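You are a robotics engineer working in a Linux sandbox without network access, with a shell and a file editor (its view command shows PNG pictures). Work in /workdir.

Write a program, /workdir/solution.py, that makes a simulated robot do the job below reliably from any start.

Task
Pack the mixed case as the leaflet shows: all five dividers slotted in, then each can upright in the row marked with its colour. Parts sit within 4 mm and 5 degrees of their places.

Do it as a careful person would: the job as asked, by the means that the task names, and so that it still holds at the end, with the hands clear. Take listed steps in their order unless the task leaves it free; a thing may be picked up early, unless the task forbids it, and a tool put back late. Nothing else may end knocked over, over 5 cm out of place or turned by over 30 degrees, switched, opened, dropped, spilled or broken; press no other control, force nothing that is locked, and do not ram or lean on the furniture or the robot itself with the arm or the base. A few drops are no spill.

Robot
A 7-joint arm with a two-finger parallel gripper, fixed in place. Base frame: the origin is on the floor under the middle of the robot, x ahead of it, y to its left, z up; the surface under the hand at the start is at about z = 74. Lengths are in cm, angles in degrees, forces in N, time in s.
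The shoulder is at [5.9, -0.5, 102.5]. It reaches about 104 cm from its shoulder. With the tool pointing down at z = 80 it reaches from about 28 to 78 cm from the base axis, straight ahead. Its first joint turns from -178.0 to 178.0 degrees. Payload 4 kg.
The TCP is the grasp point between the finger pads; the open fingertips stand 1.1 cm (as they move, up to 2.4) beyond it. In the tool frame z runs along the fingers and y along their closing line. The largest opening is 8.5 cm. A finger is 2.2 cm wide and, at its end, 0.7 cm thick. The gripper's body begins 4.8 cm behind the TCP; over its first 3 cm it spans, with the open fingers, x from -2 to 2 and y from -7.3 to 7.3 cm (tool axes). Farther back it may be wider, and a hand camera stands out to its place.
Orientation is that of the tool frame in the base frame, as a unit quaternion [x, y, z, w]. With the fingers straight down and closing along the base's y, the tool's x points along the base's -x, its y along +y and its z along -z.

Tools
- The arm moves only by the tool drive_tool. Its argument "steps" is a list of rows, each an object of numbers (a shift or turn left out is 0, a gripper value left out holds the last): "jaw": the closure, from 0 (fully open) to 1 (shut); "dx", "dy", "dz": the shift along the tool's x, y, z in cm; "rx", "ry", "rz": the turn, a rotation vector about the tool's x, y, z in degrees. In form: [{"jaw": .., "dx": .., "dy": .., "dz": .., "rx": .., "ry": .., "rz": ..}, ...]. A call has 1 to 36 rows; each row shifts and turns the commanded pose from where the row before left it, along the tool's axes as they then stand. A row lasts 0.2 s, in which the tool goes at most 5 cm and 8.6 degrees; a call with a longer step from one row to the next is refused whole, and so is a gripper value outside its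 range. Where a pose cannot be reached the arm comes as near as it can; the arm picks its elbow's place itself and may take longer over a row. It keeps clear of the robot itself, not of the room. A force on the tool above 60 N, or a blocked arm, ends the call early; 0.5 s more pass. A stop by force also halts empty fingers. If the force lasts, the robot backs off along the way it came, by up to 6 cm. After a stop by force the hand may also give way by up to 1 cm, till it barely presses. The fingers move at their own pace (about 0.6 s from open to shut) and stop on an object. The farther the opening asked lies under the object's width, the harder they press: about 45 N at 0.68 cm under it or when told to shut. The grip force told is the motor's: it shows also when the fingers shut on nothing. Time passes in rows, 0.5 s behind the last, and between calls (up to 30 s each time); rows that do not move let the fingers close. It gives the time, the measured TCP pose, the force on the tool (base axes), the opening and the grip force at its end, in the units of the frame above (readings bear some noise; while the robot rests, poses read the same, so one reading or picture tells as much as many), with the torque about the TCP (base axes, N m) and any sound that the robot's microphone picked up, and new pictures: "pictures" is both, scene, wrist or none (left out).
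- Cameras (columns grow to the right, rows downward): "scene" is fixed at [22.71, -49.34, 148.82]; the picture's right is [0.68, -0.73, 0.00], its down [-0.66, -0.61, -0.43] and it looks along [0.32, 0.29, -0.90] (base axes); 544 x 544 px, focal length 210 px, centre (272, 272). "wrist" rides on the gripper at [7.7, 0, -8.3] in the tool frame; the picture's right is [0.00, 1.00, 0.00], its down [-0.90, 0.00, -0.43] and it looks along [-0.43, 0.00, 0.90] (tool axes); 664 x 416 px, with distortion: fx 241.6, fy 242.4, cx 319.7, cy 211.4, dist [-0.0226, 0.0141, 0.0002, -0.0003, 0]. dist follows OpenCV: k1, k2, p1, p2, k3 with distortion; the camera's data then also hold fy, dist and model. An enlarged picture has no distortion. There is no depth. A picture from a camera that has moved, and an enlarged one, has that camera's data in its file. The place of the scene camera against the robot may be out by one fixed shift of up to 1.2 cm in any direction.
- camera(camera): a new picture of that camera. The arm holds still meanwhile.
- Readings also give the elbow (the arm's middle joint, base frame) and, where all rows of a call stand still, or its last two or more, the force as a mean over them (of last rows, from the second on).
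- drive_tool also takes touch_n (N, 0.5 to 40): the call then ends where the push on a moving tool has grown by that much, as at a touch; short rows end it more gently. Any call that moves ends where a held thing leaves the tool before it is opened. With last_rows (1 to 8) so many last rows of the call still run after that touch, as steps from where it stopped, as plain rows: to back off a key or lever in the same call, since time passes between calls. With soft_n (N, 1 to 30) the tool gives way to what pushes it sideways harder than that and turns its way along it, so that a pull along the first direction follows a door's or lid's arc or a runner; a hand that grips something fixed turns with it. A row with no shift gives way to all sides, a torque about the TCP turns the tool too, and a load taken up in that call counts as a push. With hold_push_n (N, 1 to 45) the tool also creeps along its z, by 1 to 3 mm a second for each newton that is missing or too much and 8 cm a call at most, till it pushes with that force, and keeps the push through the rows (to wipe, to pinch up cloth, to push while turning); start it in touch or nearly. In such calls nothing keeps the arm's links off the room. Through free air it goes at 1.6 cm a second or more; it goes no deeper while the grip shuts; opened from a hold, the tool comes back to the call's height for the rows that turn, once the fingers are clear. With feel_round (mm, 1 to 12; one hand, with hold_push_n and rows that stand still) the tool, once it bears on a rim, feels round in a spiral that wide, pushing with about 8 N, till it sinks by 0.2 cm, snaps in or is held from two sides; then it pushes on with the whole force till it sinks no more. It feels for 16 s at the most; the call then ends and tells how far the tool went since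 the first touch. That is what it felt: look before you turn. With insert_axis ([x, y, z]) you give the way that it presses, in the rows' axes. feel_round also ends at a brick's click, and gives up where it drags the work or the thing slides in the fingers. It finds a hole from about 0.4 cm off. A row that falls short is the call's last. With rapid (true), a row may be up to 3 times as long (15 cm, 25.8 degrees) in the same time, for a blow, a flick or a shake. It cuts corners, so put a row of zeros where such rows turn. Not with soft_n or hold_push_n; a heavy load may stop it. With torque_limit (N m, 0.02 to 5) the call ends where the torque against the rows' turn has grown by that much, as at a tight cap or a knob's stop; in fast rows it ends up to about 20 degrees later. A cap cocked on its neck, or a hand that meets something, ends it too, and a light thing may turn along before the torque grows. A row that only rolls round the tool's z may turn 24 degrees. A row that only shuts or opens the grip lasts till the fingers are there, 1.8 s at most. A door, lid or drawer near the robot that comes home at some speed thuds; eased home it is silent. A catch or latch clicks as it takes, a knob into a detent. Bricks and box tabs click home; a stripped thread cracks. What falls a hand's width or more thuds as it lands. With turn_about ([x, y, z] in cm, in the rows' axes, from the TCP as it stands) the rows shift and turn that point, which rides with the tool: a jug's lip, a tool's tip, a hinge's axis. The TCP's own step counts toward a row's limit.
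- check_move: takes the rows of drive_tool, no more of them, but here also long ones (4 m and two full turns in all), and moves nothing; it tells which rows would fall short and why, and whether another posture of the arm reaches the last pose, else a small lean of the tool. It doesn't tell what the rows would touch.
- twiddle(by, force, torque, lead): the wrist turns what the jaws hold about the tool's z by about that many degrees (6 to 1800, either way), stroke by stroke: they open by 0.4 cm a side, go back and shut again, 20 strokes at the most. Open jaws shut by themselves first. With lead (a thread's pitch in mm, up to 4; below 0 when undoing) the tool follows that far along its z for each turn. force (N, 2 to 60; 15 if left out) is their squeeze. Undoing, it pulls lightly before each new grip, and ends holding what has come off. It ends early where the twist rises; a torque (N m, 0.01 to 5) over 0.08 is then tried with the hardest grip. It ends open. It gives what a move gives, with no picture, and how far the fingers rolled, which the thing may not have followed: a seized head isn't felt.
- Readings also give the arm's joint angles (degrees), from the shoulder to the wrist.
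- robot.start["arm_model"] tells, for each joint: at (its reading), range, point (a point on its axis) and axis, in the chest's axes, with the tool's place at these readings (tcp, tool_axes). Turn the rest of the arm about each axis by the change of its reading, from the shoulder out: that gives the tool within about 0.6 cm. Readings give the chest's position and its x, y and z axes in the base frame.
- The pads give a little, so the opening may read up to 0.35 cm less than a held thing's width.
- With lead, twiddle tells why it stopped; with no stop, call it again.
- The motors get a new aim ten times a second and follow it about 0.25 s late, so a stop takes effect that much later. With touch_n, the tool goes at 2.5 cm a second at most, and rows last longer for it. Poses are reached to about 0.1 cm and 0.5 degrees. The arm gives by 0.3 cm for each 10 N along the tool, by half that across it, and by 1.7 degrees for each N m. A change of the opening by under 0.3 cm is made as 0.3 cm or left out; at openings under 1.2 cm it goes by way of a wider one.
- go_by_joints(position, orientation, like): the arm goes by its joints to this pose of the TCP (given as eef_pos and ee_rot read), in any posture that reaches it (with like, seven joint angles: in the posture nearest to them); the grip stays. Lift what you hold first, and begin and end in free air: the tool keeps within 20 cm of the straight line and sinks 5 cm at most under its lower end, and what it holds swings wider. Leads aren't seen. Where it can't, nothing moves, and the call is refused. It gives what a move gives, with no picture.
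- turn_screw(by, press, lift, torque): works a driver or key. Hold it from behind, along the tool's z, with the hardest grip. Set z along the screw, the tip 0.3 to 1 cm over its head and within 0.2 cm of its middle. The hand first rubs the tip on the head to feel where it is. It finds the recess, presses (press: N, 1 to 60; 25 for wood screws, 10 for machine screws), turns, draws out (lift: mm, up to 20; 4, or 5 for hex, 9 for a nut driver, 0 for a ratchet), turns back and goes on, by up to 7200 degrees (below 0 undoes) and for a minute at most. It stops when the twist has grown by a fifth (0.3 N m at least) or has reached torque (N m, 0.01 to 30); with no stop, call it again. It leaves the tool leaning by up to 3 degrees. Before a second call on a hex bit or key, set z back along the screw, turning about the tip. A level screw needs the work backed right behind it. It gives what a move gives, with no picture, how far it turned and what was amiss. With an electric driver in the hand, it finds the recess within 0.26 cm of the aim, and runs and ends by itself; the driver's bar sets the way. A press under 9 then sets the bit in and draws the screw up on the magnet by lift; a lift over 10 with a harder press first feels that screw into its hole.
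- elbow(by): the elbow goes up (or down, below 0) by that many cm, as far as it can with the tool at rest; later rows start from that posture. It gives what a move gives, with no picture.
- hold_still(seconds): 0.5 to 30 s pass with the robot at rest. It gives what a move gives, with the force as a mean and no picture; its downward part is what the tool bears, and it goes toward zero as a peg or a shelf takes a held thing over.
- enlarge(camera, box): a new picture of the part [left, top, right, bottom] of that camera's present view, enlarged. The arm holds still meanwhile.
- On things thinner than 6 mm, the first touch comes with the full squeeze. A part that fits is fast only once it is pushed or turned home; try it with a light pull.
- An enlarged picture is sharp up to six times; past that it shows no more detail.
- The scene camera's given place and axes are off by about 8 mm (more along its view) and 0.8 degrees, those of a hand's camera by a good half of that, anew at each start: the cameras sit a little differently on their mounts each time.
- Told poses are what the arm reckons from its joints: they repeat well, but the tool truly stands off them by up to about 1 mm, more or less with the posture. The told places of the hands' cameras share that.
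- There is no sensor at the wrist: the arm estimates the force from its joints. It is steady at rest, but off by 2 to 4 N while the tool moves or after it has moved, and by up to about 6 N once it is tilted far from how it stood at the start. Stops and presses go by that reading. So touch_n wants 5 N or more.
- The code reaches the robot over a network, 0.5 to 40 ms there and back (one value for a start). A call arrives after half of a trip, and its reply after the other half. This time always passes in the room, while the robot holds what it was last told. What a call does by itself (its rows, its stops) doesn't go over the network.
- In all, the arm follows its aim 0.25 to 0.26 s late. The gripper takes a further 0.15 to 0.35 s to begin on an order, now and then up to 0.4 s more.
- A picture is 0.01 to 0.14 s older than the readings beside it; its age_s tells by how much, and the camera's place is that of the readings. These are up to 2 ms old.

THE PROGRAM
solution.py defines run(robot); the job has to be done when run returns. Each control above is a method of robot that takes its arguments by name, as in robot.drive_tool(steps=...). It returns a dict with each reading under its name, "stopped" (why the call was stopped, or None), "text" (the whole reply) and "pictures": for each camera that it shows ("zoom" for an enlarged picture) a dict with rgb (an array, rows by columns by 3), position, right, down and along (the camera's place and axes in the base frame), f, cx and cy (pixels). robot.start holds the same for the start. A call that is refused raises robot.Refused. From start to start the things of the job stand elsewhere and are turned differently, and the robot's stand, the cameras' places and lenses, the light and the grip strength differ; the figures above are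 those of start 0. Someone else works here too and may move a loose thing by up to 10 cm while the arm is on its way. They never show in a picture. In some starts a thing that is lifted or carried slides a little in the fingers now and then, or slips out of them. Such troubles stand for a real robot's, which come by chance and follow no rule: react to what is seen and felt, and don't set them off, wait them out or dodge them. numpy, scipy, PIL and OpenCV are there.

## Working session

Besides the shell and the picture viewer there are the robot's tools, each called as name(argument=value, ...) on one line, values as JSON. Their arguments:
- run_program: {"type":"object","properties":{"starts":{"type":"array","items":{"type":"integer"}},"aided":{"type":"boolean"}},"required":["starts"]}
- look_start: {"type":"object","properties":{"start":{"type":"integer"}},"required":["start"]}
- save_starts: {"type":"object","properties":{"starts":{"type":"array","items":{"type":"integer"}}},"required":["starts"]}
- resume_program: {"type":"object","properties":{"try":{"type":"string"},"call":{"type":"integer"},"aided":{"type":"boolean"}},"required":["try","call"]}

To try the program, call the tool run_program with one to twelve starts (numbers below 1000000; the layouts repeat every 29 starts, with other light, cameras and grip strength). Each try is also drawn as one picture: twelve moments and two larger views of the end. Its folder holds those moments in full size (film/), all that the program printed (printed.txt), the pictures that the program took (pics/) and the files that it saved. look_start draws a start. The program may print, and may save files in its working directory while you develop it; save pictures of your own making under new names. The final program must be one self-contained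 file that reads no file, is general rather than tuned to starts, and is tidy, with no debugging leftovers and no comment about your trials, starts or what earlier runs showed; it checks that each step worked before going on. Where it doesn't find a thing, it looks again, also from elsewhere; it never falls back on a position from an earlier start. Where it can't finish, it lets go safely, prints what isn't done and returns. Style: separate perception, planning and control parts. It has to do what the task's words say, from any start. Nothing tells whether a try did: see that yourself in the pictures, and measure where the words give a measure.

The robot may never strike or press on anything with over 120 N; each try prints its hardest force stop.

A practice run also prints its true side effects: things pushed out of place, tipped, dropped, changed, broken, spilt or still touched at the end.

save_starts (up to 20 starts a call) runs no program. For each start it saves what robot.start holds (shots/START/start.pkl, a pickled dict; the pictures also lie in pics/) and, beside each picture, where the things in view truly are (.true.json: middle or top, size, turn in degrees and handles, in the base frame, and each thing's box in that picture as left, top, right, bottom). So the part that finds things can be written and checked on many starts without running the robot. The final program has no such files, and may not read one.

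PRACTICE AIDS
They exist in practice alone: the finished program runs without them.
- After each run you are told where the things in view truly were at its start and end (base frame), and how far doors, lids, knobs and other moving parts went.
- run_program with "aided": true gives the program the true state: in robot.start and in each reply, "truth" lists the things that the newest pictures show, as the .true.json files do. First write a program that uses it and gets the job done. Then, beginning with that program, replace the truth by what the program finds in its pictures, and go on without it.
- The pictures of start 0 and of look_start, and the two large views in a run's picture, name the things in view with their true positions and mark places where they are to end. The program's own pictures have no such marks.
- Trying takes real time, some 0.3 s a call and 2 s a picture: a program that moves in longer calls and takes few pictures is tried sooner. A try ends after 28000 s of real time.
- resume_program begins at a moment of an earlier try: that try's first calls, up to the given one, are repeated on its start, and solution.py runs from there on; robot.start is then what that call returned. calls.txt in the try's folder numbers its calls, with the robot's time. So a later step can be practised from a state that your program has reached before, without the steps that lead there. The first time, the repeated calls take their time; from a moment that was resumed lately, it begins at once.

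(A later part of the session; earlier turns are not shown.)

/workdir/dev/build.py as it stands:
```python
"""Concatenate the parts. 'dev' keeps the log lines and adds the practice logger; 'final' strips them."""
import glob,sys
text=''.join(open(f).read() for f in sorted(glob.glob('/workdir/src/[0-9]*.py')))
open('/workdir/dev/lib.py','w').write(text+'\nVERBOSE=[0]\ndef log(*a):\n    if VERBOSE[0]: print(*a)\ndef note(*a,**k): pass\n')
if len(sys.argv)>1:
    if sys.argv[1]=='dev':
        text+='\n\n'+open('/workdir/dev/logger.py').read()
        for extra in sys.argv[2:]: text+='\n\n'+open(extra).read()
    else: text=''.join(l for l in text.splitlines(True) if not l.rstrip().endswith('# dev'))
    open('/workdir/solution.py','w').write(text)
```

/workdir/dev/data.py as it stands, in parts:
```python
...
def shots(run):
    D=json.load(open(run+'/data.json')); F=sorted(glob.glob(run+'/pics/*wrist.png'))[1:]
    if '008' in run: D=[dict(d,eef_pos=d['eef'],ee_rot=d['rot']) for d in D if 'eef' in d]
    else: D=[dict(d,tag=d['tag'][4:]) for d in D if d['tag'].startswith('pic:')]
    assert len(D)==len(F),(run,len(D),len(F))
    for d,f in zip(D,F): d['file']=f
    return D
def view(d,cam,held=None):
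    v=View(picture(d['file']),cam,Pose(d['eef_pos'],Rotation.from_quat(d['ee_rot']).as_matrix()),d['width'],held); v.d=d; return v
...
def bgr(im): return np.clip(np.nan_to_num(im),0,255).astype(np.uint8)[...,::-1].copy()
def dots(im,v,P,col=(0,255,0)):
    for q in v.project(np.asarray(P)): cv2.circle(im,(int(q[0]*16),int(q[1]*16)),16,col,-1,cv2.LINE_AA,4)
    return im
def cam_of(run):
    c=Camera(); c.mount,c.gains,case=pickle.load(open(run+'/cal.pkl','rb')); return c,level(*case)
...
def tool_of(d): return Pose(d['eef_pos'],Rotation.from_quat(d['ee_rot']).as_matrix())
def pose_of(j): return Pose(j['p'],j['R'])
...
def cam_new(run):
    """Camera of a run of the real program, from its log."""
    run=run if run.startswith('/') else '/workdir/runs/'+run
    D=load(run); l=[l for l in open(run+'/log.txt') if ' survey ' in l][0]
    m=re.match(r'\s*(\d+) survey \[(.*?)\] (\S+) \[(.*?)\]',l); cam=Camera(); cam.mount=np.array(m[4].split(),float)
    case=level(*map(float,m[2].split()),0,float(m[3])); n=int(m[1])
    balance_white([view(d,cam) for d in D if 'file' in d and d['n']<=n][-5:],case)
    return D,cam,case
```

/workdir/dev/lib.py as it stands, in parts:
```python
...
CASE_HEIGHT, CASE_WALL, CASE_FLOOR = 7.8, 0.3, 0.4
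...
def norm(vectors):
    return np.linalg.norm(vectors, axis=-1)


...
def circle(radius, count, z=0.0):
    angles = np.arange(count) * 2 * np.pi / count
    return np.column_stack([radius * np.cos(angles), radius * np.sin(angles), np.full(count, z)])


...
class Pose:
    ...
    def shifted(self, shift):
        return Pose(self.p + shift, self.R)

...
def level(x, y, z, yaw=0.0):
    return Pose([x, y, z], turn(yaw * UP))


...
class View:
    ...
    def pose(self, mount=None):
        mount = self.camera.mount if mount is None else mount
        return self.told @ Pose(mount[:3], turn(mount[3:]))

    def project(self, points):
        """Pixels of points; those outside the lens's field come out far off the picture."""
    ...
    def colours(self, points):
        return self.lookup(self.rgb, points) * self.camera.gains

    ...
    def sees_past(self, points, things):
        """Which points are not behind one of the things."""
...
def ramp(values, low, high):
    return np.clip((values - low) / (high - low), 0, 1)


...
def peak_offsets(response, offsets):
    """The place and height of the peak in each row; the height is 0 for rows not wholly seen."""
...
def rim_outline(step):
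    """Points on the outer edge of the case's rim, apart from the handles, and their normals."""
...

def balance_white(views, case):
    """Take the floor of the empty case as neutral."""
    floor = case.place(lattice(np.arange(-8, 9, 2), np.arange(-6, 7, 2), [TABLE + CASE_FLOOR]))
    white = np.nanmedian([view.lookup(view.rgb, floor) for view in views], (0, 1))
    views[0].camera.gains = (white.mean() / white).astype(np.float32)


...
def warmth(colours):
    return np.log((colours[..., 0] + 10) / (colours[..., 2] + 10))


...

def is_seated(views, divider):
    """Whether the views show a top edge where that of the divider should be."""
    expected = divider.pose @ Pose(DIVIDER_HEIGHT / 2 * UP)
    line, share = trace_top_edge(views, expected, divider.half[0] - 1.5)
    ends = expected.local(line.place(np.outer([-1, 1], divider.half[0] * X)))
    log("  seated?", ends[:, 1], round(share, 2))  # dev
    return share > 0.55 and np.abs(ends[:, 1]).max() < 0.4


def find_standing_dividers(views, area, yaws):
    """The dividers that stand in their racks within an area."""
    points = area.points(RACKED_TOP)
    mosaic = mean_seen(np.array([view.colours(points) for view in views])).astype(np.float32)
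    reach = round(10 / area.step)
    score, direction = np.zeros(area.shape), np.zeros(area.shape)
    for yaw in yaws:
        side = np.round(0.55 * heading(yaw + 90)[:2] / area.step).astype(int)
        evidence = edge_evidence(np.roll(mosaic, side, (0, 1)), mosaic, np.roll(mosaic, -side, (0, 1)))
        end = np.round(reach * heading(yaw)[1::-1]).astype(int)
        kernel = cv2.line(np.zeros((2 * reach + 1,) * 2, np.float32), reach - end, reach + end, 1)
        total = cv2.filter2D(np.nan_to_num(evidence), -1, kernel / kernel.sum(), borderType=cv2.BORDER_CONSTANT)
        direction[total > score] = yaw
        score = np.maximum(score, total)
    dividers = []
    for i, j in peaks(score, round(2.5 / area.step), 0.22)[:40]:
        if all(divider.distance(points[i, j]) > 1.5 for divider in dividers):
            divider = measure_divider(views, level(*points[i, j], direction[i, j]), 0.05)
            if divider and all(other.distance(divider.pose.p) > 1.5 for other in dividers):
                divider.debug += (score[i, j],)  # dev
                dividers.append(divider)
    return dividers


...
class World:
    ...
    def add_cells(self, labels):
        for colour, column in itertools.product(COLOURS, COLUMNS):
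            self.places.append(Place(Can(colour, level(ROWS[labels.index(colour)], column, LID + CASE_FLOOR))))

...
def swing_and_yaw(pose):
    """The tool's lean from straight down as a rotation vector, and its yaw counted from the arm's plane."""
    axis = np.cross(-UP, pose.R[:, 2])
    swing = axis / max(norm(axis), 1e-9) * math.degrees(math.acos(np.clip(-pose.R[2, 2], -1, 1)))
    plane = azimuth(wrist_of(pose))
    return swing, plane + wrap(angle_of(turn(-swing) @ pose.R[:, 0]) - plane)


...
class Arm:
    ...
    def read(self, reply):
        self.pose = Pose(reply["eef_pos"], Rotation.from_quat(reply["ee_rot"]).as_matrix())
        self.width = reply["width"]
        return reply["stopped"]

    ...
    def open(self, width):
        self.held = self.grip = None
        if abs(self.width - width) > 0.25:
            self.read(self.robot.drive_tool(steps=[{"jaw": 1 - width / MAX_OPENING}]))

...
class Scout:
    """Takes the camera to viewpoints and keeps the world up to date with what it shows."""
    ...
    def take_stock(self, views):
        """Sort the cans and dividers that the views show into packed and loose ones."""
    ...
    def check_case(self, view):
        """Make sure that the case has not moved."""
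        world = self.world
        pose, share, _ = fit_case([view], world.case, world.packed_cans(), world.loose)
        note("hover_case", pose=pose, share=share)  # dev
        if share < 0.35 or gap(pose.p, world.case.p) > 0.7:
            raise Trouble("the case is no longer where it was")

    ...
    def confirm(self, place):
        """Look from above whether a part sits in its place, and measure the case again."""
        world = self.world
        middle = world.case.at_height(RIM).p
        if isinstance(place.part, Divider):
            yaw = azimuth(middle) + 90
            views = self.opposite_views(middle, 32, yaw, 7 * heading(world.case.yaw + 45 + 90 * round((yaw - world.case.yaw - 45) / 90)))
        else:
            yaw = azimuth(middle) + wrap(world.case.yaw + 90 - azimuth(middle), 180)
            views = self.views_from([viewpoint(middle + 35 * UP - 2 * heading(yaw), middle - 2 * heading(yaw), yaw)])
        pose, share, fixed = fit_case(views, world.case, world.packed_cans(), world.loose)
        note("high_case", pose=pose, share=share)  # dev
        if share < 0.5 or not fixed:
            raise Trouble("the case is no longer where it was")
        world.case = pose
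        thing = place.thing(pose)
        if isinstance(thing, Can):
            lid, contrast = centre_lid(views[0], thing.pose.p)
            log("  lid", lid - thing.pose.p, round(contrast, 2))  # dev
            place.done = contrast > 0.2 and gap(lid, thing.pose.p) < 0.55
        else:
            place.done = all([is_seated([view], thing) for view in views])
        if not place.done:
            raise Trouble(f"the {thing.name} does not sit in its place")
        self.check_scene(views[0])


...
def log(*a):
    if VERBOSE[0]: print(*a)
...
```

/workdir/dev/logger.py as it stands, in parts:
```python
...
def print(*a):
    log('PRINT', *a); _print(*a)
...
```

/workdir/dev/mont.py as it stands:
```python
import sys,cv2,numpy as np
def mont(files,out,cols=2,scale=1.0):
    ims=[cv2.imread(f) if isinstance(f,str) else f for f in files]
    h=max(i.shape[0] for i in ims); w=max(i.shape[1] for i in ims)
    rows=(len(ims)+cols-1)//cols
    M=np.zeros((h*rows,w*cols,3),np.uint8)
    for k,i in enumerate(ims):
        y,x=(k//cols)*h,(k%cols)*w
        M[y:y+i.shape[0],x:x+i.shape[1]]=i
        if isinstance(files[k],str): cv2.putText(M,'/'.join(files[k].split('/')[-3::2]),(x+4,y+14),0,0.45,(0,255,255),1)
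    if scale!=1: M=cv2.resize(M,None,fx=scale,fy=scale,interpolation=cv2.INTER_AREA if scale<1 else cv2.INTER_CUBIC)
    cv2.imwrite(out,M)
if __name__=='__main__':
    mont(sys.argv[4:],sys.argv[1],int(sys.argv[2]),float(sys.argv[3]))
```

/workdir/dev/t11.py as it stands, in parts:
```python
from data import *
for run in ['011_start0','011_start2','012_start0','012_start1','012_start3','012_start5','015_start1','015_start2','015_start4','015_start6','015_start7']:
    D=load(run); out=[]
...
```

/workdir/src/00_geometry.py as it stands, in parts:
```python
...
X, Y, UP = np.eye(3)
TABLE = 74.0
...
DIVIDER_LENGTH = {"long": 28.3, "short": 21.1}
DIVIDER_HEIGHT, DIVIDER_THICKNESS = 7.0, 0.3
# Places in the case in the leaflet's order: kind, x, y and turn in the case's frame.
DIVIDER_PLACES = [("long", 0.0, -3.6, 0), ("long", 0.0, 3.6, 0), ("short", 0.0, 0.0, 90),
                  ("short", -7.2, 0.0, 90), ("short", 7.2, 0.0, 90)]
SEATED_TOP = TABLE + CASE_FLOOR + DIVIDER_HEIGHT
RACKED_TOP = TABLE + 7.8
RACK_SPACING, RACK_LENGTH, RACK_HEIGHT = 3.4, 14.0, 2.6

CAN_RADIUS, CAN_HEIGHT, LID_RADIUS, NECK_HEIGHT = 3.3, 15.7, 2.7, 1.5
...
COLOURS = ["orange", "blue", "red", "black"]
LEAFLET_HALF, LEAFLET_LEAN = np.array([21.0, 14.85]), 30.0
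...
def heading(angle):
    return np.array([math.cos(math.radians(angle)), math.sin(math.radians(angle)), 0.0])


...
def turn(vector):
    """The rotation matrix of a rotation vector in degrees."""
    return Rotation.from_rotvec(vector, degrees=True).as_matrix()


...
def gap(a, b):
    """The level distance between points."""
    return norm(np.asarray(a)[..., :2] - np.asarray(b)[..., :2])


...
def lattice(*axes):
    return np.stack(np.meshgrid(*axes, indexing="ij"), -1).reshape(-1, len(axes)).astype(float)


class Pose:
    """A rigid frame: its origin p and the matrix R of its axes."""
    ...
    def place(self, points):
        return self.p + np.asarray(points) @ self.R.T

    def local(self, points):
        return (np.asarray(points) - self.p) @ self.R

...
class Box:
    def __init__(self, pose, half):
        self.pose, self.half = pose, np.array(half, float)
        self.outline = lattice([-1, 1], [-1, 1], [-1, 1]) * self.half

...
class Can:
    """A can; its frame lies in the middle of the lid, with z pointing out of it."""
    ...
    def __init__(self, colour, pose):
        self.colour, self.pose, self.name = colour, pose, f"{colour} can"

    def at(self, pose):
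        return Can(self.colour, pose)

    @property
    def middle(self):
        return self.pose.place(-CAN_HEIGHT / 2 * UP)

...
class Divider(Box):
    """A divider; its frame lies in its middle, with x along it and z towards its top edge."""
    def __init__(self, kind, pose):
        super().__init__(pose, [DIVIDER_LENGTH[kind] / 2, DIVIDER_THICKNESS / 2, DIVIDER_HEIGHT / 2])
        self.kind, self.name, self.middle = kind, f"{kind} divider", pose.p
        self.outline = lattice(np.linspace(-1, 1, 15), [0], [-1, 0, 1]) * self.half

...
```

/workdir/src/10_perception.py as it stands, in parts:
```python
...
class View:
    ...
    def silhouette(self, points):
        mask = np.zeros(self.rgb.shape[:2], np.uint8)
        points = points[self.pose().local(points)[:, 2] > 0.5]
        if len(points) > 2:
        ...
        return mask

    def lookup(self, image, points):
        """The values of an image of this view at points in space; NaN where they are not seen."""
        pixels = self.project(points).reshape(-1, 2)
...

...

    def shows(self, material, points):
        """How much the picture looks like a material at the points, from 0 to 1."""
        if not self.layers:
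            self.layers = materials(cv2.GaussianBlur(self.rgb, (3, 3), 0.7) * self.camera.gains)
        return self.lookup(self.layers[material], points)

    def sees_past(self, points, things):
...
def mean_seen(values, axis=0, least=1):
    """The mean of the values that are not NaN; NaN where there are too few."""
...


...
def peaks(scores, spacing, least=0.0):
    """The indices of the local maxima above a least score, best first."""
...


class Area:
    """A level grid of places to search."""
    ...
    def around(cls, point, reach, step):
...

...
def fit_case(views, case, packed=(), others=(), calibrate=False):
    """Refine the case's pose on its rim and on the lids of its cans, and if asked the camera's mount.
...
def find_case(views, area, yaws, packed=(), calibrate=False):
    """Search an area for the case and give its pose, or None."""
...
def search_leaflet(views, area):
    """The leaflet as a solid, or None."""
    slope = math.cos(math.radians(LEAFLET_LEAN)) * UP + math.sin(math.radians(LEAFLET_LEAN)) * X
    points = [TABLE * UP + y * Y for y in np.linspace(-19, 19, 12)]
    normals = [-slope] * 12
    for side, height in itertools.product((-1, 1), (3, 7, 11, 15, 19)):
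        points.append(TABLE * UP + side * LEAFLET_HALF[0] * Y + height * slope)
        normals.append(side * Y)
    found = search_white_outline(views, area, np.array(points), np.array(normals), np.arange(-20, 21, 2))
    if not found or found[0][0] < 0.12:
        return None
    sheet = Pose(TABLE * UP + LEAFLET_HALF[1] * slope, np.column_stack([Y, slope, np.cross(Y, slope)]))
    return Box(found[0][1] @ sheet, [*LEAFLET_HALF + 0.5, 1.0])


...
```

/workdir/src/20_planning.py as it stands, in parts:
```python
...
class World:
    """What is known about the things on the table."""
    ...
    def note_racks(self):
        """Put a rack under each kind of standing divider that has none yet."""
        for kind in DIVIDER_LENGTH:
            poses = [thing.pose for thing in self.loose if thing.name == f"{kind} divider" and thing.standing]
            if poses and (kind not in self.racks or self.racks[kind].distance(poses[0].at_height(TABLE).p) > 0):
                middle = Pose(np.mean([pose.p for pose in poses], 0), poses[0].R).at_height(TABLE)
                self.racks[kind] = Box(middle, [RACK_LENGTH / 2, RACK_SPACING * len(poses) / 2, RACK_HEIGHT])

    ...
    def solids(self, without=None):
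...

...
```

View /tmp/m.png

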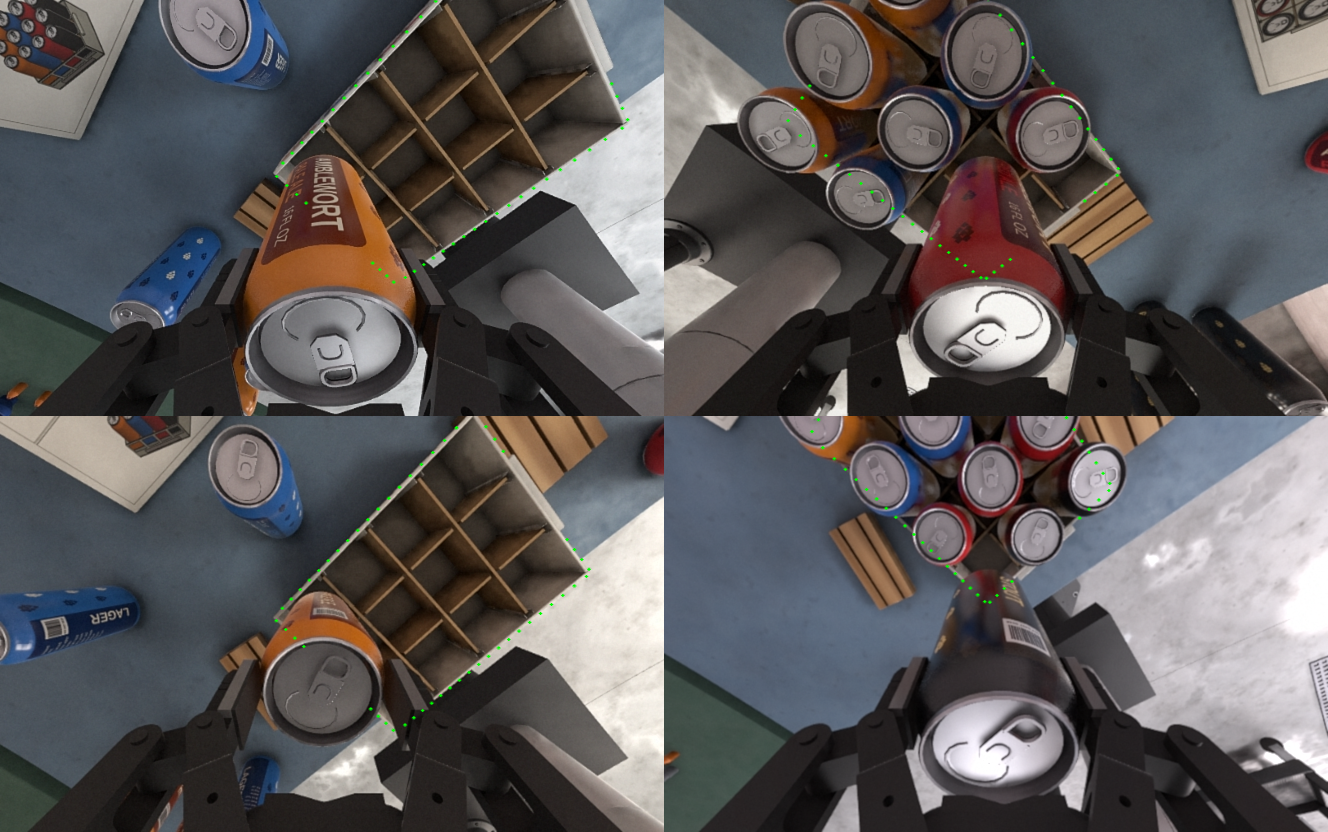

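```bash
cd /workdir/dev; cat > t10.py <<'E'
from data import *
ims=[]
def crop(v,p,half=80,im=None):
    q=v.project(np.array([p],float))[0]; im=bgr(v.unmasked) if im is None else im
    return cv2.resize(cv2.getRectSubPix(im,(2*half,2*half),(float(q[0]),float(q[1]))),(400,400),interpolation=cv2.INTER_CUBIC)
def best(S,cam,p,k):
    V=[view(d,cam) for d in S]; V=[v for v in V if np.isfinite(v.colours(np.array([p],float))).all()]
    return sorted(V,key=lambda v:norm(v.pose().p-p))[:k]
cam,case=cam_of('/workdir/runs/010_start7'); S=[d for d in shots('/workdir/runs/010_start7') if any(t['tilt']>80 for t in d['truth'])]
ims+=[crop(v,[57,34.2,77.3]) for v in best(S,cam,[57,34.2,77.3],3)]
D,cam,case=cam_new('015_start4'); ims+=[crop(v,[49.5,1.4,79],120) for v in best([d for d in D if 'file' in d and 287<d['n']<315],cam,[49.5,1.4,79],3)]
D,cam,case=cam_new('012_start5'); ims+=[crop(v,[53,-11.9,76],100) for v in best([d for d in D if 'file' in d and 128<d['n']<156],cam,[53,-11.9,76],3)]
D,cam,case=cam_new('015_start1'); S=[d for d in D if 'file' in d and d['n']>160]
h=[t['centre'] for d in S for t in d['truth'] if 'holder' in t['name']]; print(h[:3],[t['size'] for d in S for t in d['truth'] if 'holder' in t['name']][:3])
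ims+=[crop(v,h[0],60) for v in best(S,cam,h[0],3)]
mont(ims,'/tmp/m.png',3,0.9)
E
rm -f /tmp/m.png; python3 t10.py
```

```text
[] []Traceback (most recent call last):
  File "/workdir/dev/t10.py", line 15, in <module>
    ims+=[crop(v,h[0],60) for v in best(S,cam,h[0],3)]
                                              ~^^^
IndexError: list index out of range
```

View /tmp/m.png

```text
The path /tmp/m.png does not exist. Please provide a valid path.
```

```bash
cd /workdir/dev; python3 - <<'E'
s=open('t10.py').read()
a=s.index("h=[t['centre']"); b=s.index("mont(")
s=s[:a]+"""l=[t['centre'] for t in D[0]['truth'] if t['name']=='short divider']; h=np.r_[np.mean(l,0)[:2],76.6]
ims+=[crop(v,h,60) for v in best(S,cam,h,3)]
"""+s[b:]
open('t10.py','w').write(s)
E
rm -f /tmp/m.png; python3 t10.py
```

```text
(no output)
```

View /tmp/m.png

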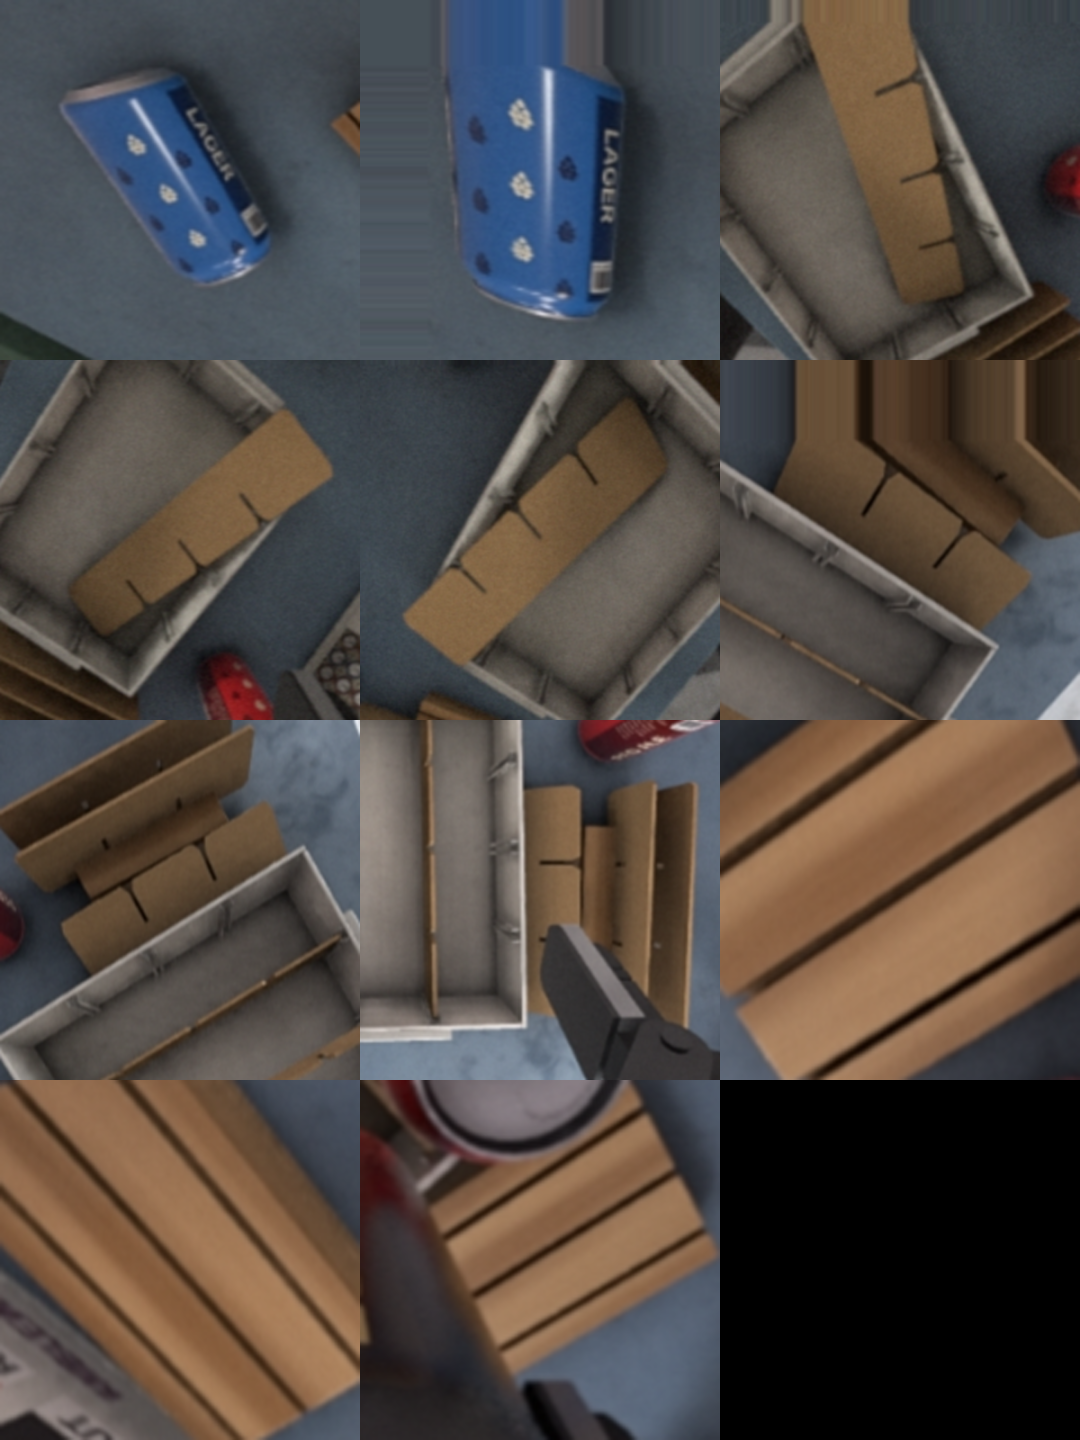

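```bash
cd /workdir; cp -r src /workdir/dev/src_v1; python3 - <<'E'
import re
p='src/00_geometry.py'; s=open(p).read()
s=s.replace('''DIVIDER_HEIGHT, DIVIDER_THICKNESS = 7.0, 0.3
''','''DIVIDER_HEIGHT, DIVIDER_THICKNESS = 7.0, 0.3
# Where the notches lie along a divider, and whether they open upwards (1) or downwards (-1).
NOTCHES = {"long": ((-7.2, 0.0, 7.2), 1), "short": ((-3.6, 3.6), -1)}
''')
s=s.replace('''RACKED_TOP = TABLE + 7.8
RACK_SPACING, RACK_LENGTH, RACK_HEIGHT = 3.4, 14.0, 2.6
''','''RACK_SPACING, RACK_LENGTH, RACK_HEIGHT, SLOT_FLOOR = 3.4, 14.0, 2.6, TABLE + 0.8
RACKED_TOP = SLOT_FLOOR + DIVIDER_HEIGHT
''')
s=s.replace('''    def __init__(self, pose, half):
        self.pose, self.half = pose, np.array(half, float)
''','''    def __init__(self, pose, half, materials=()):
        self.pose, self.half, self.materials = pose, np.array(half, float), materials
''')
s=s.replace('''        self.colour, self.pose, self.name = colour, pose, f"{colour} can"

    def at(self, pose):
        return Can(self.colour, pose)
''','''        self.colour, self.pose = colour, pose

    def at(self, pose):
        return Can(self.colour, pose)

    @property
    def name(self):
        return f"{self.colour} can"

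    @property
    def materials(self):
        return ("orange", "red") if self.colour == "orange" else (self.colour,)
''')
s=s.replace('''        super().__init__(pose, [DIVIDER_LENGTH[kind] / 2, DIVIDER_THICKNESS / 2, DIVIDER_HEIGHT / 2])
''','''        super().__init__(pose, [DIVIDER_LENGTH[kind] / 2, DIVIDER_THICKNESS / 2, DIVIDER_HEIGHT / 2], ("card",))
''')
open(p,'w').write(s)
p='src/10_perception.py'; s=open(p).read()
s=s.replace('''    def shows(self, material, points):
        """How much the picture looks like a material at the points, from 0 to 1."""
        if not self.layers:
            self.layers = materials(cv2.GaussianBlur(self.rgb, (3, 3), 0.7) * self.camera.gains)
        return self.lookup(self.layers[material], points)
''','''    def layer(self, material):
        """How much each pixel looks like a material, from 0 to 1."""
        if not self.layers:
            self.layers = materials(cv2.GaussianBlur(self.rgb, (3, 3), 0.7) * self.camera.gains)
        return self.layers[material]

    def shows(self, material, points):
        return self.lookup(self.layer(material), points)
''')
s=s.replace('''[*LEAFLET_HALF + 0.5, 1.0])''','''[*LEAFLET_HALF + 0.5, 1.0], COLOURS + ["card"])''')
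s+='''

# ---- Parts in any pose -------------------------------------------------------

def outline_probes(part, eyes, band):
    """Points just inside and just outside a part's outline as seen from the eyes, in its own frame."""
    if isinstance(part, Divider):
        along, across = np.linspace(-1, 1, 12), np.linspace(-1, 1, 6)
        rings = [np.vstack([lattice(along * (x - 1.5), [0], [-z - shift, z + shift]),
                            lattice([-x - shift, x + shift], [0], across * (z - 1))])
                 for shift in (-band, band) for x, _, z in [part.half]]
        return np.array(rings)[:, None]
    front = eyes * [1, 1, 0] / gap(eyes, 0 * UP)[:, None]
    axes = np.stack([front, np.cross(UP, front), np.broadcast_to(UP, front.shape)], 1)
    arc = np.array([3.0 * heading(angle) for angle in np.linspace(-50, 50, 6)])
    rings = [np.vstack([lattice([0], (CAN_RADIUS + shift) * np.array([-1, 1]), np.linspace(-2, -14, 9)),
                        arc + (shift - 0.4) * UP, arc - (shift + CAN_HEIGHT - 0.4) * UP]) for shift in (-band, band)]
    return np.array(rings)[:, None] @ axes


class Search:
    """Looks for a part in what the views show of its material beyond the solids that are known."""

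    def __init__(self, views, part, solids):
        self.views, self.part, self.random = views, part, np.random.default_rng(0)
        self.centre = part.pose.local(part.middle)
        self.images = [self.unexplained(view, solids) for view in views]

    def unexplained(self, view, solids):
        """A picture that is positive where the part shows, negative where it cannot be and else zero."""
        image = np.max([view.layer(material) for material in self.part.materials], 0) - 0.5
        cover, alike = np.zeros((2, *image.shape), np.uint8)
        for solid in solids:
            corners = solid.pose.place(solid.outline)
            if corners[:, 2].max() > TABLE + 1:
                mask = alike if set(solid.materials) & set(self.part.materials) else cover
                mask |= view.silhouette(corners)
        image[cover > 0] = np.maximum(image[cover > 0], -0.2)
        image[cv2.dilate(alike, np.ones((5, 5), np.uint8)) > 0] = 0
        return np.nan_to_num(image)

    def scores(self, middles, axes, band):
        """How well the views bear out the outline of the part in each of many poses, from -1 to 1."""
        total, origins = 0, middles - axes @ self.centre
        for view, image in zip(self.views, self.images):
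            eyes = np.einsum("ni,nij->nj", view.pose().p - origins, axes)
            points = origins[:, None] + outline_probes(self.part, eyes, band) @ axes.swapaxes(1, 2)
            inner, outer = np.nan_to_num(view.lookup(image, points)).mean(-1)
            total = total + inner - outer
        lowest = (axes[:, 2] @ self.part.outline.T).min(1) + origins[:, 2]
        return total / len(self.views) - 0.2 * np.maximum(TABLE - lowest, 0)

    def scatter(self, middles, axes, size, count):
        """Random poses round each given one, which move its outline by about the given size."""
        levers = np.array([4.0, 11.0, 11.0] if isinstance(self.part, Divider) else [6.0, 6.0, np.inf])
        steps = size * self.random.normal(size=(2, len(middles), count, 3))
        return middles[:, None] + steps[0], steps[1] / levers

    def climb(self, middles, axes, spread):
        """Improve each of the poses step by step; gives the best one's score and the part in that pose."""
        rows = np.arange(len(middles))[:, None]
        for size in np.geomspace(spread, 0.05, 32):
            places, turns = self.scatter(middles, axes, size, 64)
            turned = np.repeat(axes, 64, 0) @ Rotation.from_rotvec(turns.reshape(-1, 3)).as_matrix()
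            scores = self.scores(places.reshape(-1, 3), turned, np.clip(size, 0.25, 1.5))
            best = np.argsort(-scores.reshape(len(middles), -1))[:, :6]
            middles = places[rows, best].mean(1)
            axes = axes @ Rotation.from_rotvec(turns[rows, best].mean(1)).as_matrix()
        scores = self.scores(middles, axes, 0.5)
        k = scores.argmax()
        return scores[k], self.part.at(Pose(middles[k] - axes[k] @ self.centre, axes[k]))

    def near(self, point, start=None):
        """The best pose near a point, in any orientation; a pose to start from may be given too."""
        middles = point + self.random.normal(size=(4000, 3)) * [3, 3, 1.5]
        axes = Rotation.random(4000, self.random).as_matrix()
        best = np.argsort(-self.scores(middles, axes, 1.5))[:8]
        middles, axes = middles[best], axes[best]
        if start:
            middles[-2:], axes[-2:] = start.place(self.centre), start.R
        return self.climb(middles, axes, 1.5)

    def anywhere(self, area):
        """The likeliest poses within an area with their scores, best first."""
        points = np.stack([area.points(z) for z in np.arange(TABLE + 0.5, TABLE + 23, 1.5)], 2)
        votes = [view.lookup(cv2.GaussianBlur(image, (0, 0), 4), points)
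                 for view, image in zip(self.views, self.images)]
        votes = np.nansum(votes, 0) / (np.isfinite(votes).sum(0) + 2)
        found = [self.near(points[tuple(index)]) for index in peaks(ndimage.gaussian_filter(votes, 1), 9, 0.02)[:4]]
        return sorted(found, key=lambda entry: -entry[0])


def notch_evidence(views, divider):
    """How much the divider shows notches where it should have them."""
    places, side = NOTCHES[divider.kind]
    points = lattice(places, [0], side * np.linspace(0.6, 3.3, 8))
    points = divider.pose.place(points[:, None] + np.outer(np.linspace(-0.9, 0.9, 19), X))
    contrasts = []
    for view in views:
        strips = np.log(view.colours(points) + 10)
        changes = norm(strips[:, 5:14] - (strips[:, :1] + strips[:, -1:]) / 2)
        contrasts.append(mean_seen(np.minimum(changes, 0.5)).max())
    return np.nan_to_num(mean_seen(np.array(contrasts)))
'''
open(p,'w').write(s)
p='src/20_planning.py'; s=open(p).read()
s=s.replace('''RACK_SPACING * len(poses) / 2, RACK_HEIGHT])''','''RACK_SPACING * len(poses) / 2, RACK_HEIGHT], ("card",))''')
open(p,'w').write(s)
E
cd dev; cat > t12.py <<'E'
from data import *
def draw(views,th,half=110):
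    ims=[]
    for v in views:
        im=bgr(v.unmasked); dots(im,v,th.pose.place(th.outline)); q=v.project(th.middle[None])[0]
        ims.append(cv2.resize(cv2.getRectSubPix(im,(2*half,2*half),(float(q[0]),float(q[1]))),(300,300)))
    return ims
def world_of(views,case,first=None):
    w=World(); w.case=fit_case(views,case)[0]; sc=Scout(None,w); w.leaflet=search_leaflet(views,Area((55,-40),(95,40),0.5))
    if first: sc.take_stock(first)
    sc.take_stock(views); return w
if __name__=='__main__':
  ims=[]
  for run,a,b,part in (('015_start4',287,315,Divider('long',Pose())),('012_start5',128,156,Divider('short',Pose()))):
    D,cam,case=cam_new(run); V=[view(d,cam) for d in D if 'file' in d and a<d['n']<b][:12]; F=[view(d,cam) for d in D if 'file' in d and 0<d['n']][:12]
    case=find_case(V,Area.around(case.p,5,0.5),case.yaw+np.arange(-10,11,2))
    w=world_of(V,case,F); print([(t.name,t.middle) for t in w.loose if 'div' in t.name],[p.done for p in w.places])
    t0=time.time(); S=Search(V,part,w.solids()); R=S.anywhere(Area((26,-80),(90,60),1.5)); print(time.time()-t0)
    for s,th in R: print(round(s,3),th.middle,th.pose.yaw,np.degrees(np.arccos(th.pose.R[2,2])),notch_evidence(V,th),notch_evidence(V,th.at(th.pose@Pose(R=turn(180*X)))))
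    print([t for t in V[-1].d['truth'] if t['tilt']>5])
    ims+=draw(V[-5:],R[0][1])
  mont(ims,'/tmp/m.png',5)
E
rm -f /tmp/m.png; python3 t12.py
```

```text
[('short divider', array([ 45.6 , -20.83,  78.3 ])), ('short divider', array([ 45.6 , -17.42,  78.3 ])), ('short divider', array([ 45.95, -24.24,  78.3 ]))] [np.False_, np.False_, np.False_, np.False_, np.False_]
2.1447410583496094
0.658 [49.57  1.24 79.07] -107.16052164194346 81.29604888565127 0.4908404449621836 0.04790229621258649
0.271 [46.1  29.74 78.  ] 4.5949867223823615 0.5319205775954691 0.3914014725458054 0.1760749748404722
[{'name': 'long divider', 'centre': [49.5, 1.4, 79.0], 'size': [28.3, 0.3, 7.0], 'yaw': 73.0, 'tilt': 79, 'foot_top_z': [74.3, 83.7]}]
[('short divider', array([ 53.25, -22.15,  78.3 ])), ('short divider', array([ 53.3 , -18.68,  78.3 ]))] [np.True_, np.True_, np.False_, np.False_, np.False_]
2.100234270095825
0.247 [ 53.04 -12.05  75.75] 1.2392919147067545 62.73852820416324 0.13430512572328251 0.47950874269008636
0.156 [ 60.7  -18.43  77.84] -79.72855142608167 82.48488043666143 0.3631054250257356 0.29884256635393414
[{'name': 'long divider', 'centre': [56.7, 6.2, 83.1], 'size': [28.3, 0.3, 7.0], 'yaw': 5.0, 'tilt': 7, 'foot_top_z': [77.8, 88.3]}, {'name': 'short divider', 'centre': [53.0, -11.9, 76.0], 'size': [21.1, 0.3, 7.0], 'yaw': 3.0, 'tilt': 122, 'foot_top_z': [74.0, 78.0]}]
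```

View /tmp/m.png

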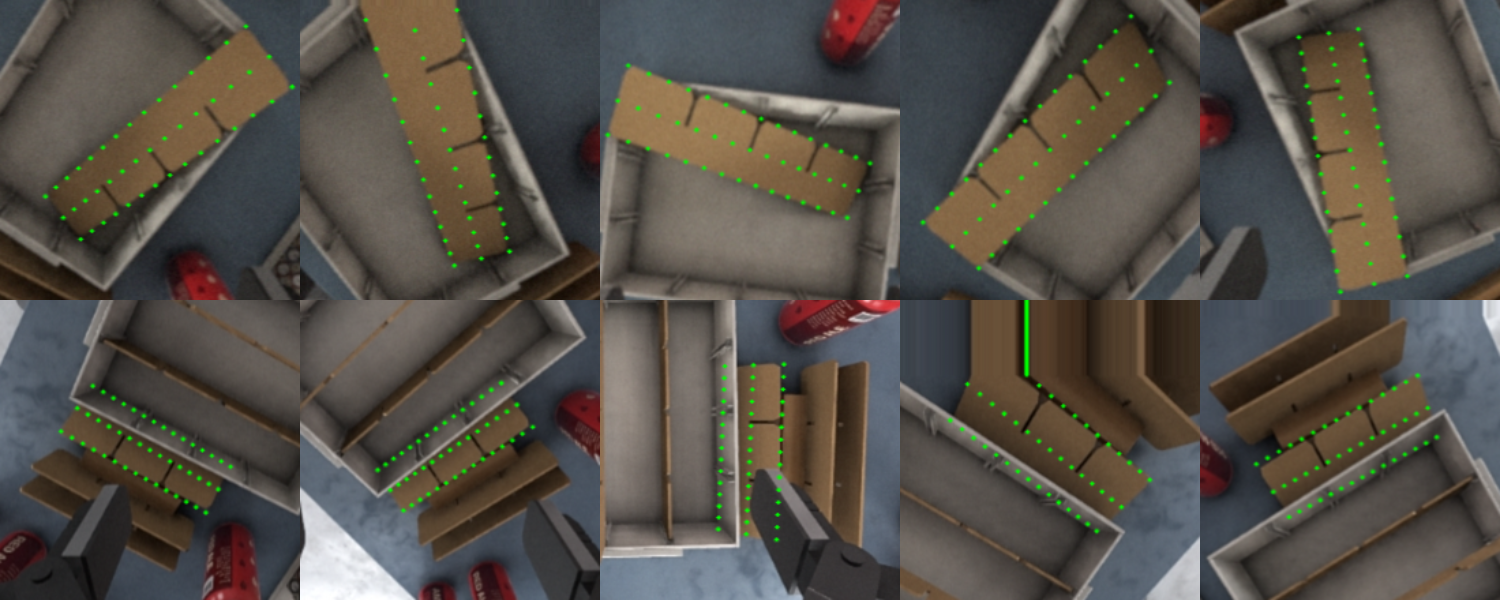

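```bash
cd /workdir; python3 - <<'E'
p='src/10_perception.py'; s=open(p).read()
a=s.index("def is_seated("); b=s.index("def find_standing_dividers")
s=s[:a]+'''def edge_in_place(view, divider):
    """Whether a view shows the far side of a divider's top edge where it should be; None if it cannot tell."""
    far = -np.sign(divider.pose.local(view.pose().p)[1])
    stations, offsets = np.arange(1.5 - divider.half[0], divider.half[0] - 1.5, 0.25), np.arange(-0.8, 0.81, 0.04)
    points = lattice(stations, far * (offsets + DIVIDER_THICKNESS / 2), [DIVIDER_HEIGHT / 2])
    colours = view.colours(divider.pose.place(points)).reshape(len(stations), -1, 3)
    falls = [np.maximum(-ndimage.gaussian_filter1d(values, 2.0, order=1, mode="nearest") / 0.04, 0)
             for values in (warmth(colours), np.log(colours[..., 0] + 10))]
    found, strength = peak_offsets(sum(falls) * ramp(warmth(colours), 0.0, 0.2), offsets)
    seen = np.isfinite(colours).all((1, 2))
    close = (strength > 0.4) & (np.abs(found) < 0.25)
    halves = [close[half & seen].mean() for half in (stations < 0, stations > 0) if (half & seen).sum() > 12]
    log("  seated?", np.round(halves, 2), round(np.median(found[seen]), 2) if seen.any() else None)  # dev
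    return min(halves) > 0.35 if len(halves) == 2 else None


def is_seated(views, divider):
    """Whether the views, from more than one side, bear out a divider in its place."""
    verdicts = [edge_in_place(view, divider) for view in views]
    return verdicts.count(True) >= max(2, 3 * verdicts.count(False) + 1)


'''+s[b:]
s=s.replace('''def balance_white(''','''def case_agreement(view, case, packed, others):
    """The share of the case's rim, its dividers' edges and its cans' tops that a view shows as expected."""
    probes = [("metal", case.place(np.vstack([points - CASE_WALL / 2 * normals for points, normals in [rim_outline(1.5)]])))]
    for thing in packed:
        if isinstance(thing, Divider):
            probes.append(("card", thing.pose.place(thing.outline[thing.outline[:, 2] > 0])))
        else:
            probes.append(("metal", thing.pose.place(circle(1.7, 8))))
            probes.append((thing.colour, thing.pose.place(circle(3.15, 12, -1.1))))
    cans = [thing.at(thing.pose.shifted(-1.8 * UP)) for thing in packed if isinstance(thing, Can)] + list(others)
    shown = np.concatenate([view.shows(material, points)[view.sees_past(points, cans)] for material, points in probes])
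    return (np.nansum(shown > 0.3) + 5) / (np.isfinite(shown).sum() + 5)


def balance_white(''')
open(p,'w').write(s)
E
cd dev; cat > t13.py <<'E'
from data import *
import lib
rng=np.random.default_rng(0)
for run in ['011_start0','012_start0','012_start1','012_start3','012_start5','015_start1','015_start2','015_start6','015_start7','016_start2']:
    D,cam,case=cam_new(run); L=open('/workdir/runs/'+run+'/log.txt').read(); w=World()
    m=re.search(r"labels (\[.*?\])",L)
    if m: w.add_cells(eval(m[1]))
    fills=[(int(a),b,np.array(c.split(),float)) for a,b,c in re.findall(r"(\d+) FILL (\w+ \w+) \[(.*?)\]",L)]
    A=[];B=[];S=[]
    for i,d in enumerate(D):
        if d.get('note') not in('high_case','hover_case'): continue
        f=[f for f in fills if f[0]<d['n']][-1]; k=[j for j,p in enumerate(w.places) if p.part.name==f[1] and gap(p.part.pose.p,f[2])<.1][0]
        if d['note']=='high_case':
            case=pose_of(d['pose'])
            if k<5:
                V=[view(x,cam) for x in D[:i] if 'file' in x][-2:] if run>'015' else [view([x for x in D[:i] if 'file' in x][-1],cam)]
                out=[]; lib.log=lambda *a: out.append(a[1:])
                th=w.places[k].thing(case); r=[edge_in_place(v,th) for v in V]; r2=[edge_in_place(v,th.at(th.pose@Pose([0,.6,0]))) for v in V]+[edge_in_place(v,th.at(th.pose@Pose([0,-.6,0]))) for v in V]
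                S.append('%d:%s|%s'%(k,' '.join('%.2f(%.2f)'%(min(o[0]),o[1]) for o in out[:len(V)]),'%.2f'%max(min(o[0]) for o in out[len(V):]))); lib.log=lambda *a:None
        else:
            h=D[i-1]; tool=tool_of(h); part=w.places[k].part
            held=part.at(Pose(tool.place([0,0,-3.1]) if k>4 else tool.p-2.94*UP,np.eye(3) if k>4 else level(0,0,0,swing_and_yaw(tool)[1]).R))
            v=view(h,cam,held.pose.place(held.outline))
            g=lambda c: case_agreement(v,c,[p.thing(c) for p in w.places[:k]],[])
            A.append(g(case)); B.append(max(g(case.shifted(r*heading(a))) for r,a in zip(rng.uniform(2,10,6),rng.uniform(0,360,6))))
    print(run,'\n  true',np.array(A),'\n  best',np.array(B),'\n  ',*S)
E
python3 t13.py 2>&1 | cut -c1-260
```

```text
011_start0 
  true [1.   0.98 0.94 0.93 0.93 0.95 0.9  0.85] 
  best [0.89 0.69 0.59 0.68 0.62 0.54 0.68 0.56] 
   0:0.92(0.11)|0.00 1:1.00(0.01)|0.00 2:1.00(-0.01)|0.00 3:1.00(0.10)|0.00 4:0.97(0.05)|0.03
012_start0 
  true [1.   0.98 0.94 0.94 0.93 0.95 0.9  0.85 0.93 0.82 0.71 0.91 0.68 0.74 0.71 0.7 ] 
  best [0.61 0.98 0.48 0.65 0.57 0.56 0.64 0.42 0.5  0.42 0.35 0.67 0.29 0.31 0.35 0.33] 
   0:0.96(0.02)|0.00 1:1.00(-0.01)|0.00 2:1.00(0.01)|0.00 3:1.00(0.09)|0.00 4:1.00(-0.02)|0.00
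012_start1 
  true [1.   0.98 0.94 0.94 0.92 0.93 0.9  0.86 0.84 0.83 0.73 0.77 0.7  0.72] 
  best [0.63 0.53 0.53 0.7  0.54 0.54 0.42 0.49 0.31 0.47 0.46 0.32 0.3  0.2 ] 
   0:0.94(-0.02)|0.02 1:1.00(0.09)|0.00 2:1.00(0.01)|0.00 3:1.00(0.01)|0.00 4:0.97(0.18)|0.00
012_start3 
  true [1.   0.98 0.94 0.94 0.93 0.94 0.89 0.93 0.76 0.9  0.89 0.59 0.64 0.9  0.58 0.7 ] 
  best [0.55 0.65 0.65 0.64 0.77 0.64 0.66 0.45 0.29 0.67 0.33 0.28 0.39 1.   0.35 0.28] 
   0:0.98(0.11)|0.02 1:1.00(0.06)|0.00 2:1.00(0.06)|0.00 3:1.00(0.03)|0.00 4:1.00(0.18)|0.00
012_start5 
  true [1.   1.   0.12] 
  best [1.   0.72 0.39] 
   0:0.98(0.10)|0.00 1:0.80(0.15)|0.00
015_start1 
  true [1.   0.98 0.94 0.94 0.92 0.95 0.89 0.87 0.81 0.83 0.76 0.76 0.7  0.69 0.82 0.73 0.72] 
  best [0.53 0.73 0.57 0.74 0.83 0.6  0.54 0.54 0.38 0.37 0.34 0.3  0.34 0.35 0.37 0.44 0.41] 
   0:0.92(-0.02) 1.00(0.09)|0.00 1:1.00(-0.01) 0.94(0.09)|0.00 2:1.00(0.13) 1.00(0.11)|0.00 3:1.00(0.00) 1.00(0.01)|0.00 4:1.00(0.13) 1.00(0.11)|0.03
015_start2 
  true [1.   1.   1.   1.   1.   0.96 0.98 0.94 0.94 0.93 0.96 0.89 0.86 0.96 0.83 0.71 0.93 0.66 0.73 0.73 0.68 0.69] 
  best [0.92 0.93 0.89 0.92 0.86 0.86 0.73 0.53 0.59 0.73 0.62 0.59 0.48 0.7  0.38 0.4  0.65 0.33 0.34 0.44 0.33 0.38] 
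   0:1.00(0.04) 0.94(0.05)|0.00 1:0.96(0.05) 1.00(0.05)|0.00 2:1.00(0.02) 0.97(0.10)|0.03 3:1.00(0.04) 1.00(0.06)|0.00 4:1.00(0.12) 0.94(0.10)|0.03
015_start6 
  true [1.   0.98 0.94 0.94 0.93 0.95 0.94] 
  best [0.9  0.54 0.58 0.75 0.69 0.63 0.66] 
   0:1.00(0.04) 0.94(0.07)|0.00 1:0.92(0.05) 0.96(0.08)|0.02 2:0.97(0.13) 0.97(0.03)|0.00 3:1.00(0.08) 0.97(0.02)|0.00 4:1.00(-0.02) 1.00(-0.03)|0.00
015_start7 
  true [1.   1.   0.98 0.94 0.94 0.93 0.93 0.9  0.85 0.85 0.85 0.74 0.89 0.66 0.69 0.69 0.72 0.68 0.76] 
  best [0.91 0.93 0.68 0.75 0.63 0.44 0.59 0.63 0.49 0.5  0.38 0.38 0.57 0.44 0.25 0.32 0.45 0.34 0.45] 
   0:0.94(0.07) 1.00(0.02)|0.00 1:0.94(0.11) 1.00(0.07)|0.00 2:1.00(0.05) 1.00(-0.01)|0.00 3:1.00(-0.01) 1.00(0.04)|0.00 4:1.00(0.06) 1.00(-0.01)|0.00
Traceback (most recent call last):
  File "/workdir/dev/t13.py", line 12, in <module>
    f=[f for f in fills if f[0]<d['n']][-1]; k=[j for j,p in enumerate(w.places) if p.part.name==f[1] and gap(p.part.pose.p,f[2])<.1][0]
      ~~~~~~~~~~~~~~~~~~~~~~~~~~~~~~~~~^^^^
IndexError: list index out of range
```

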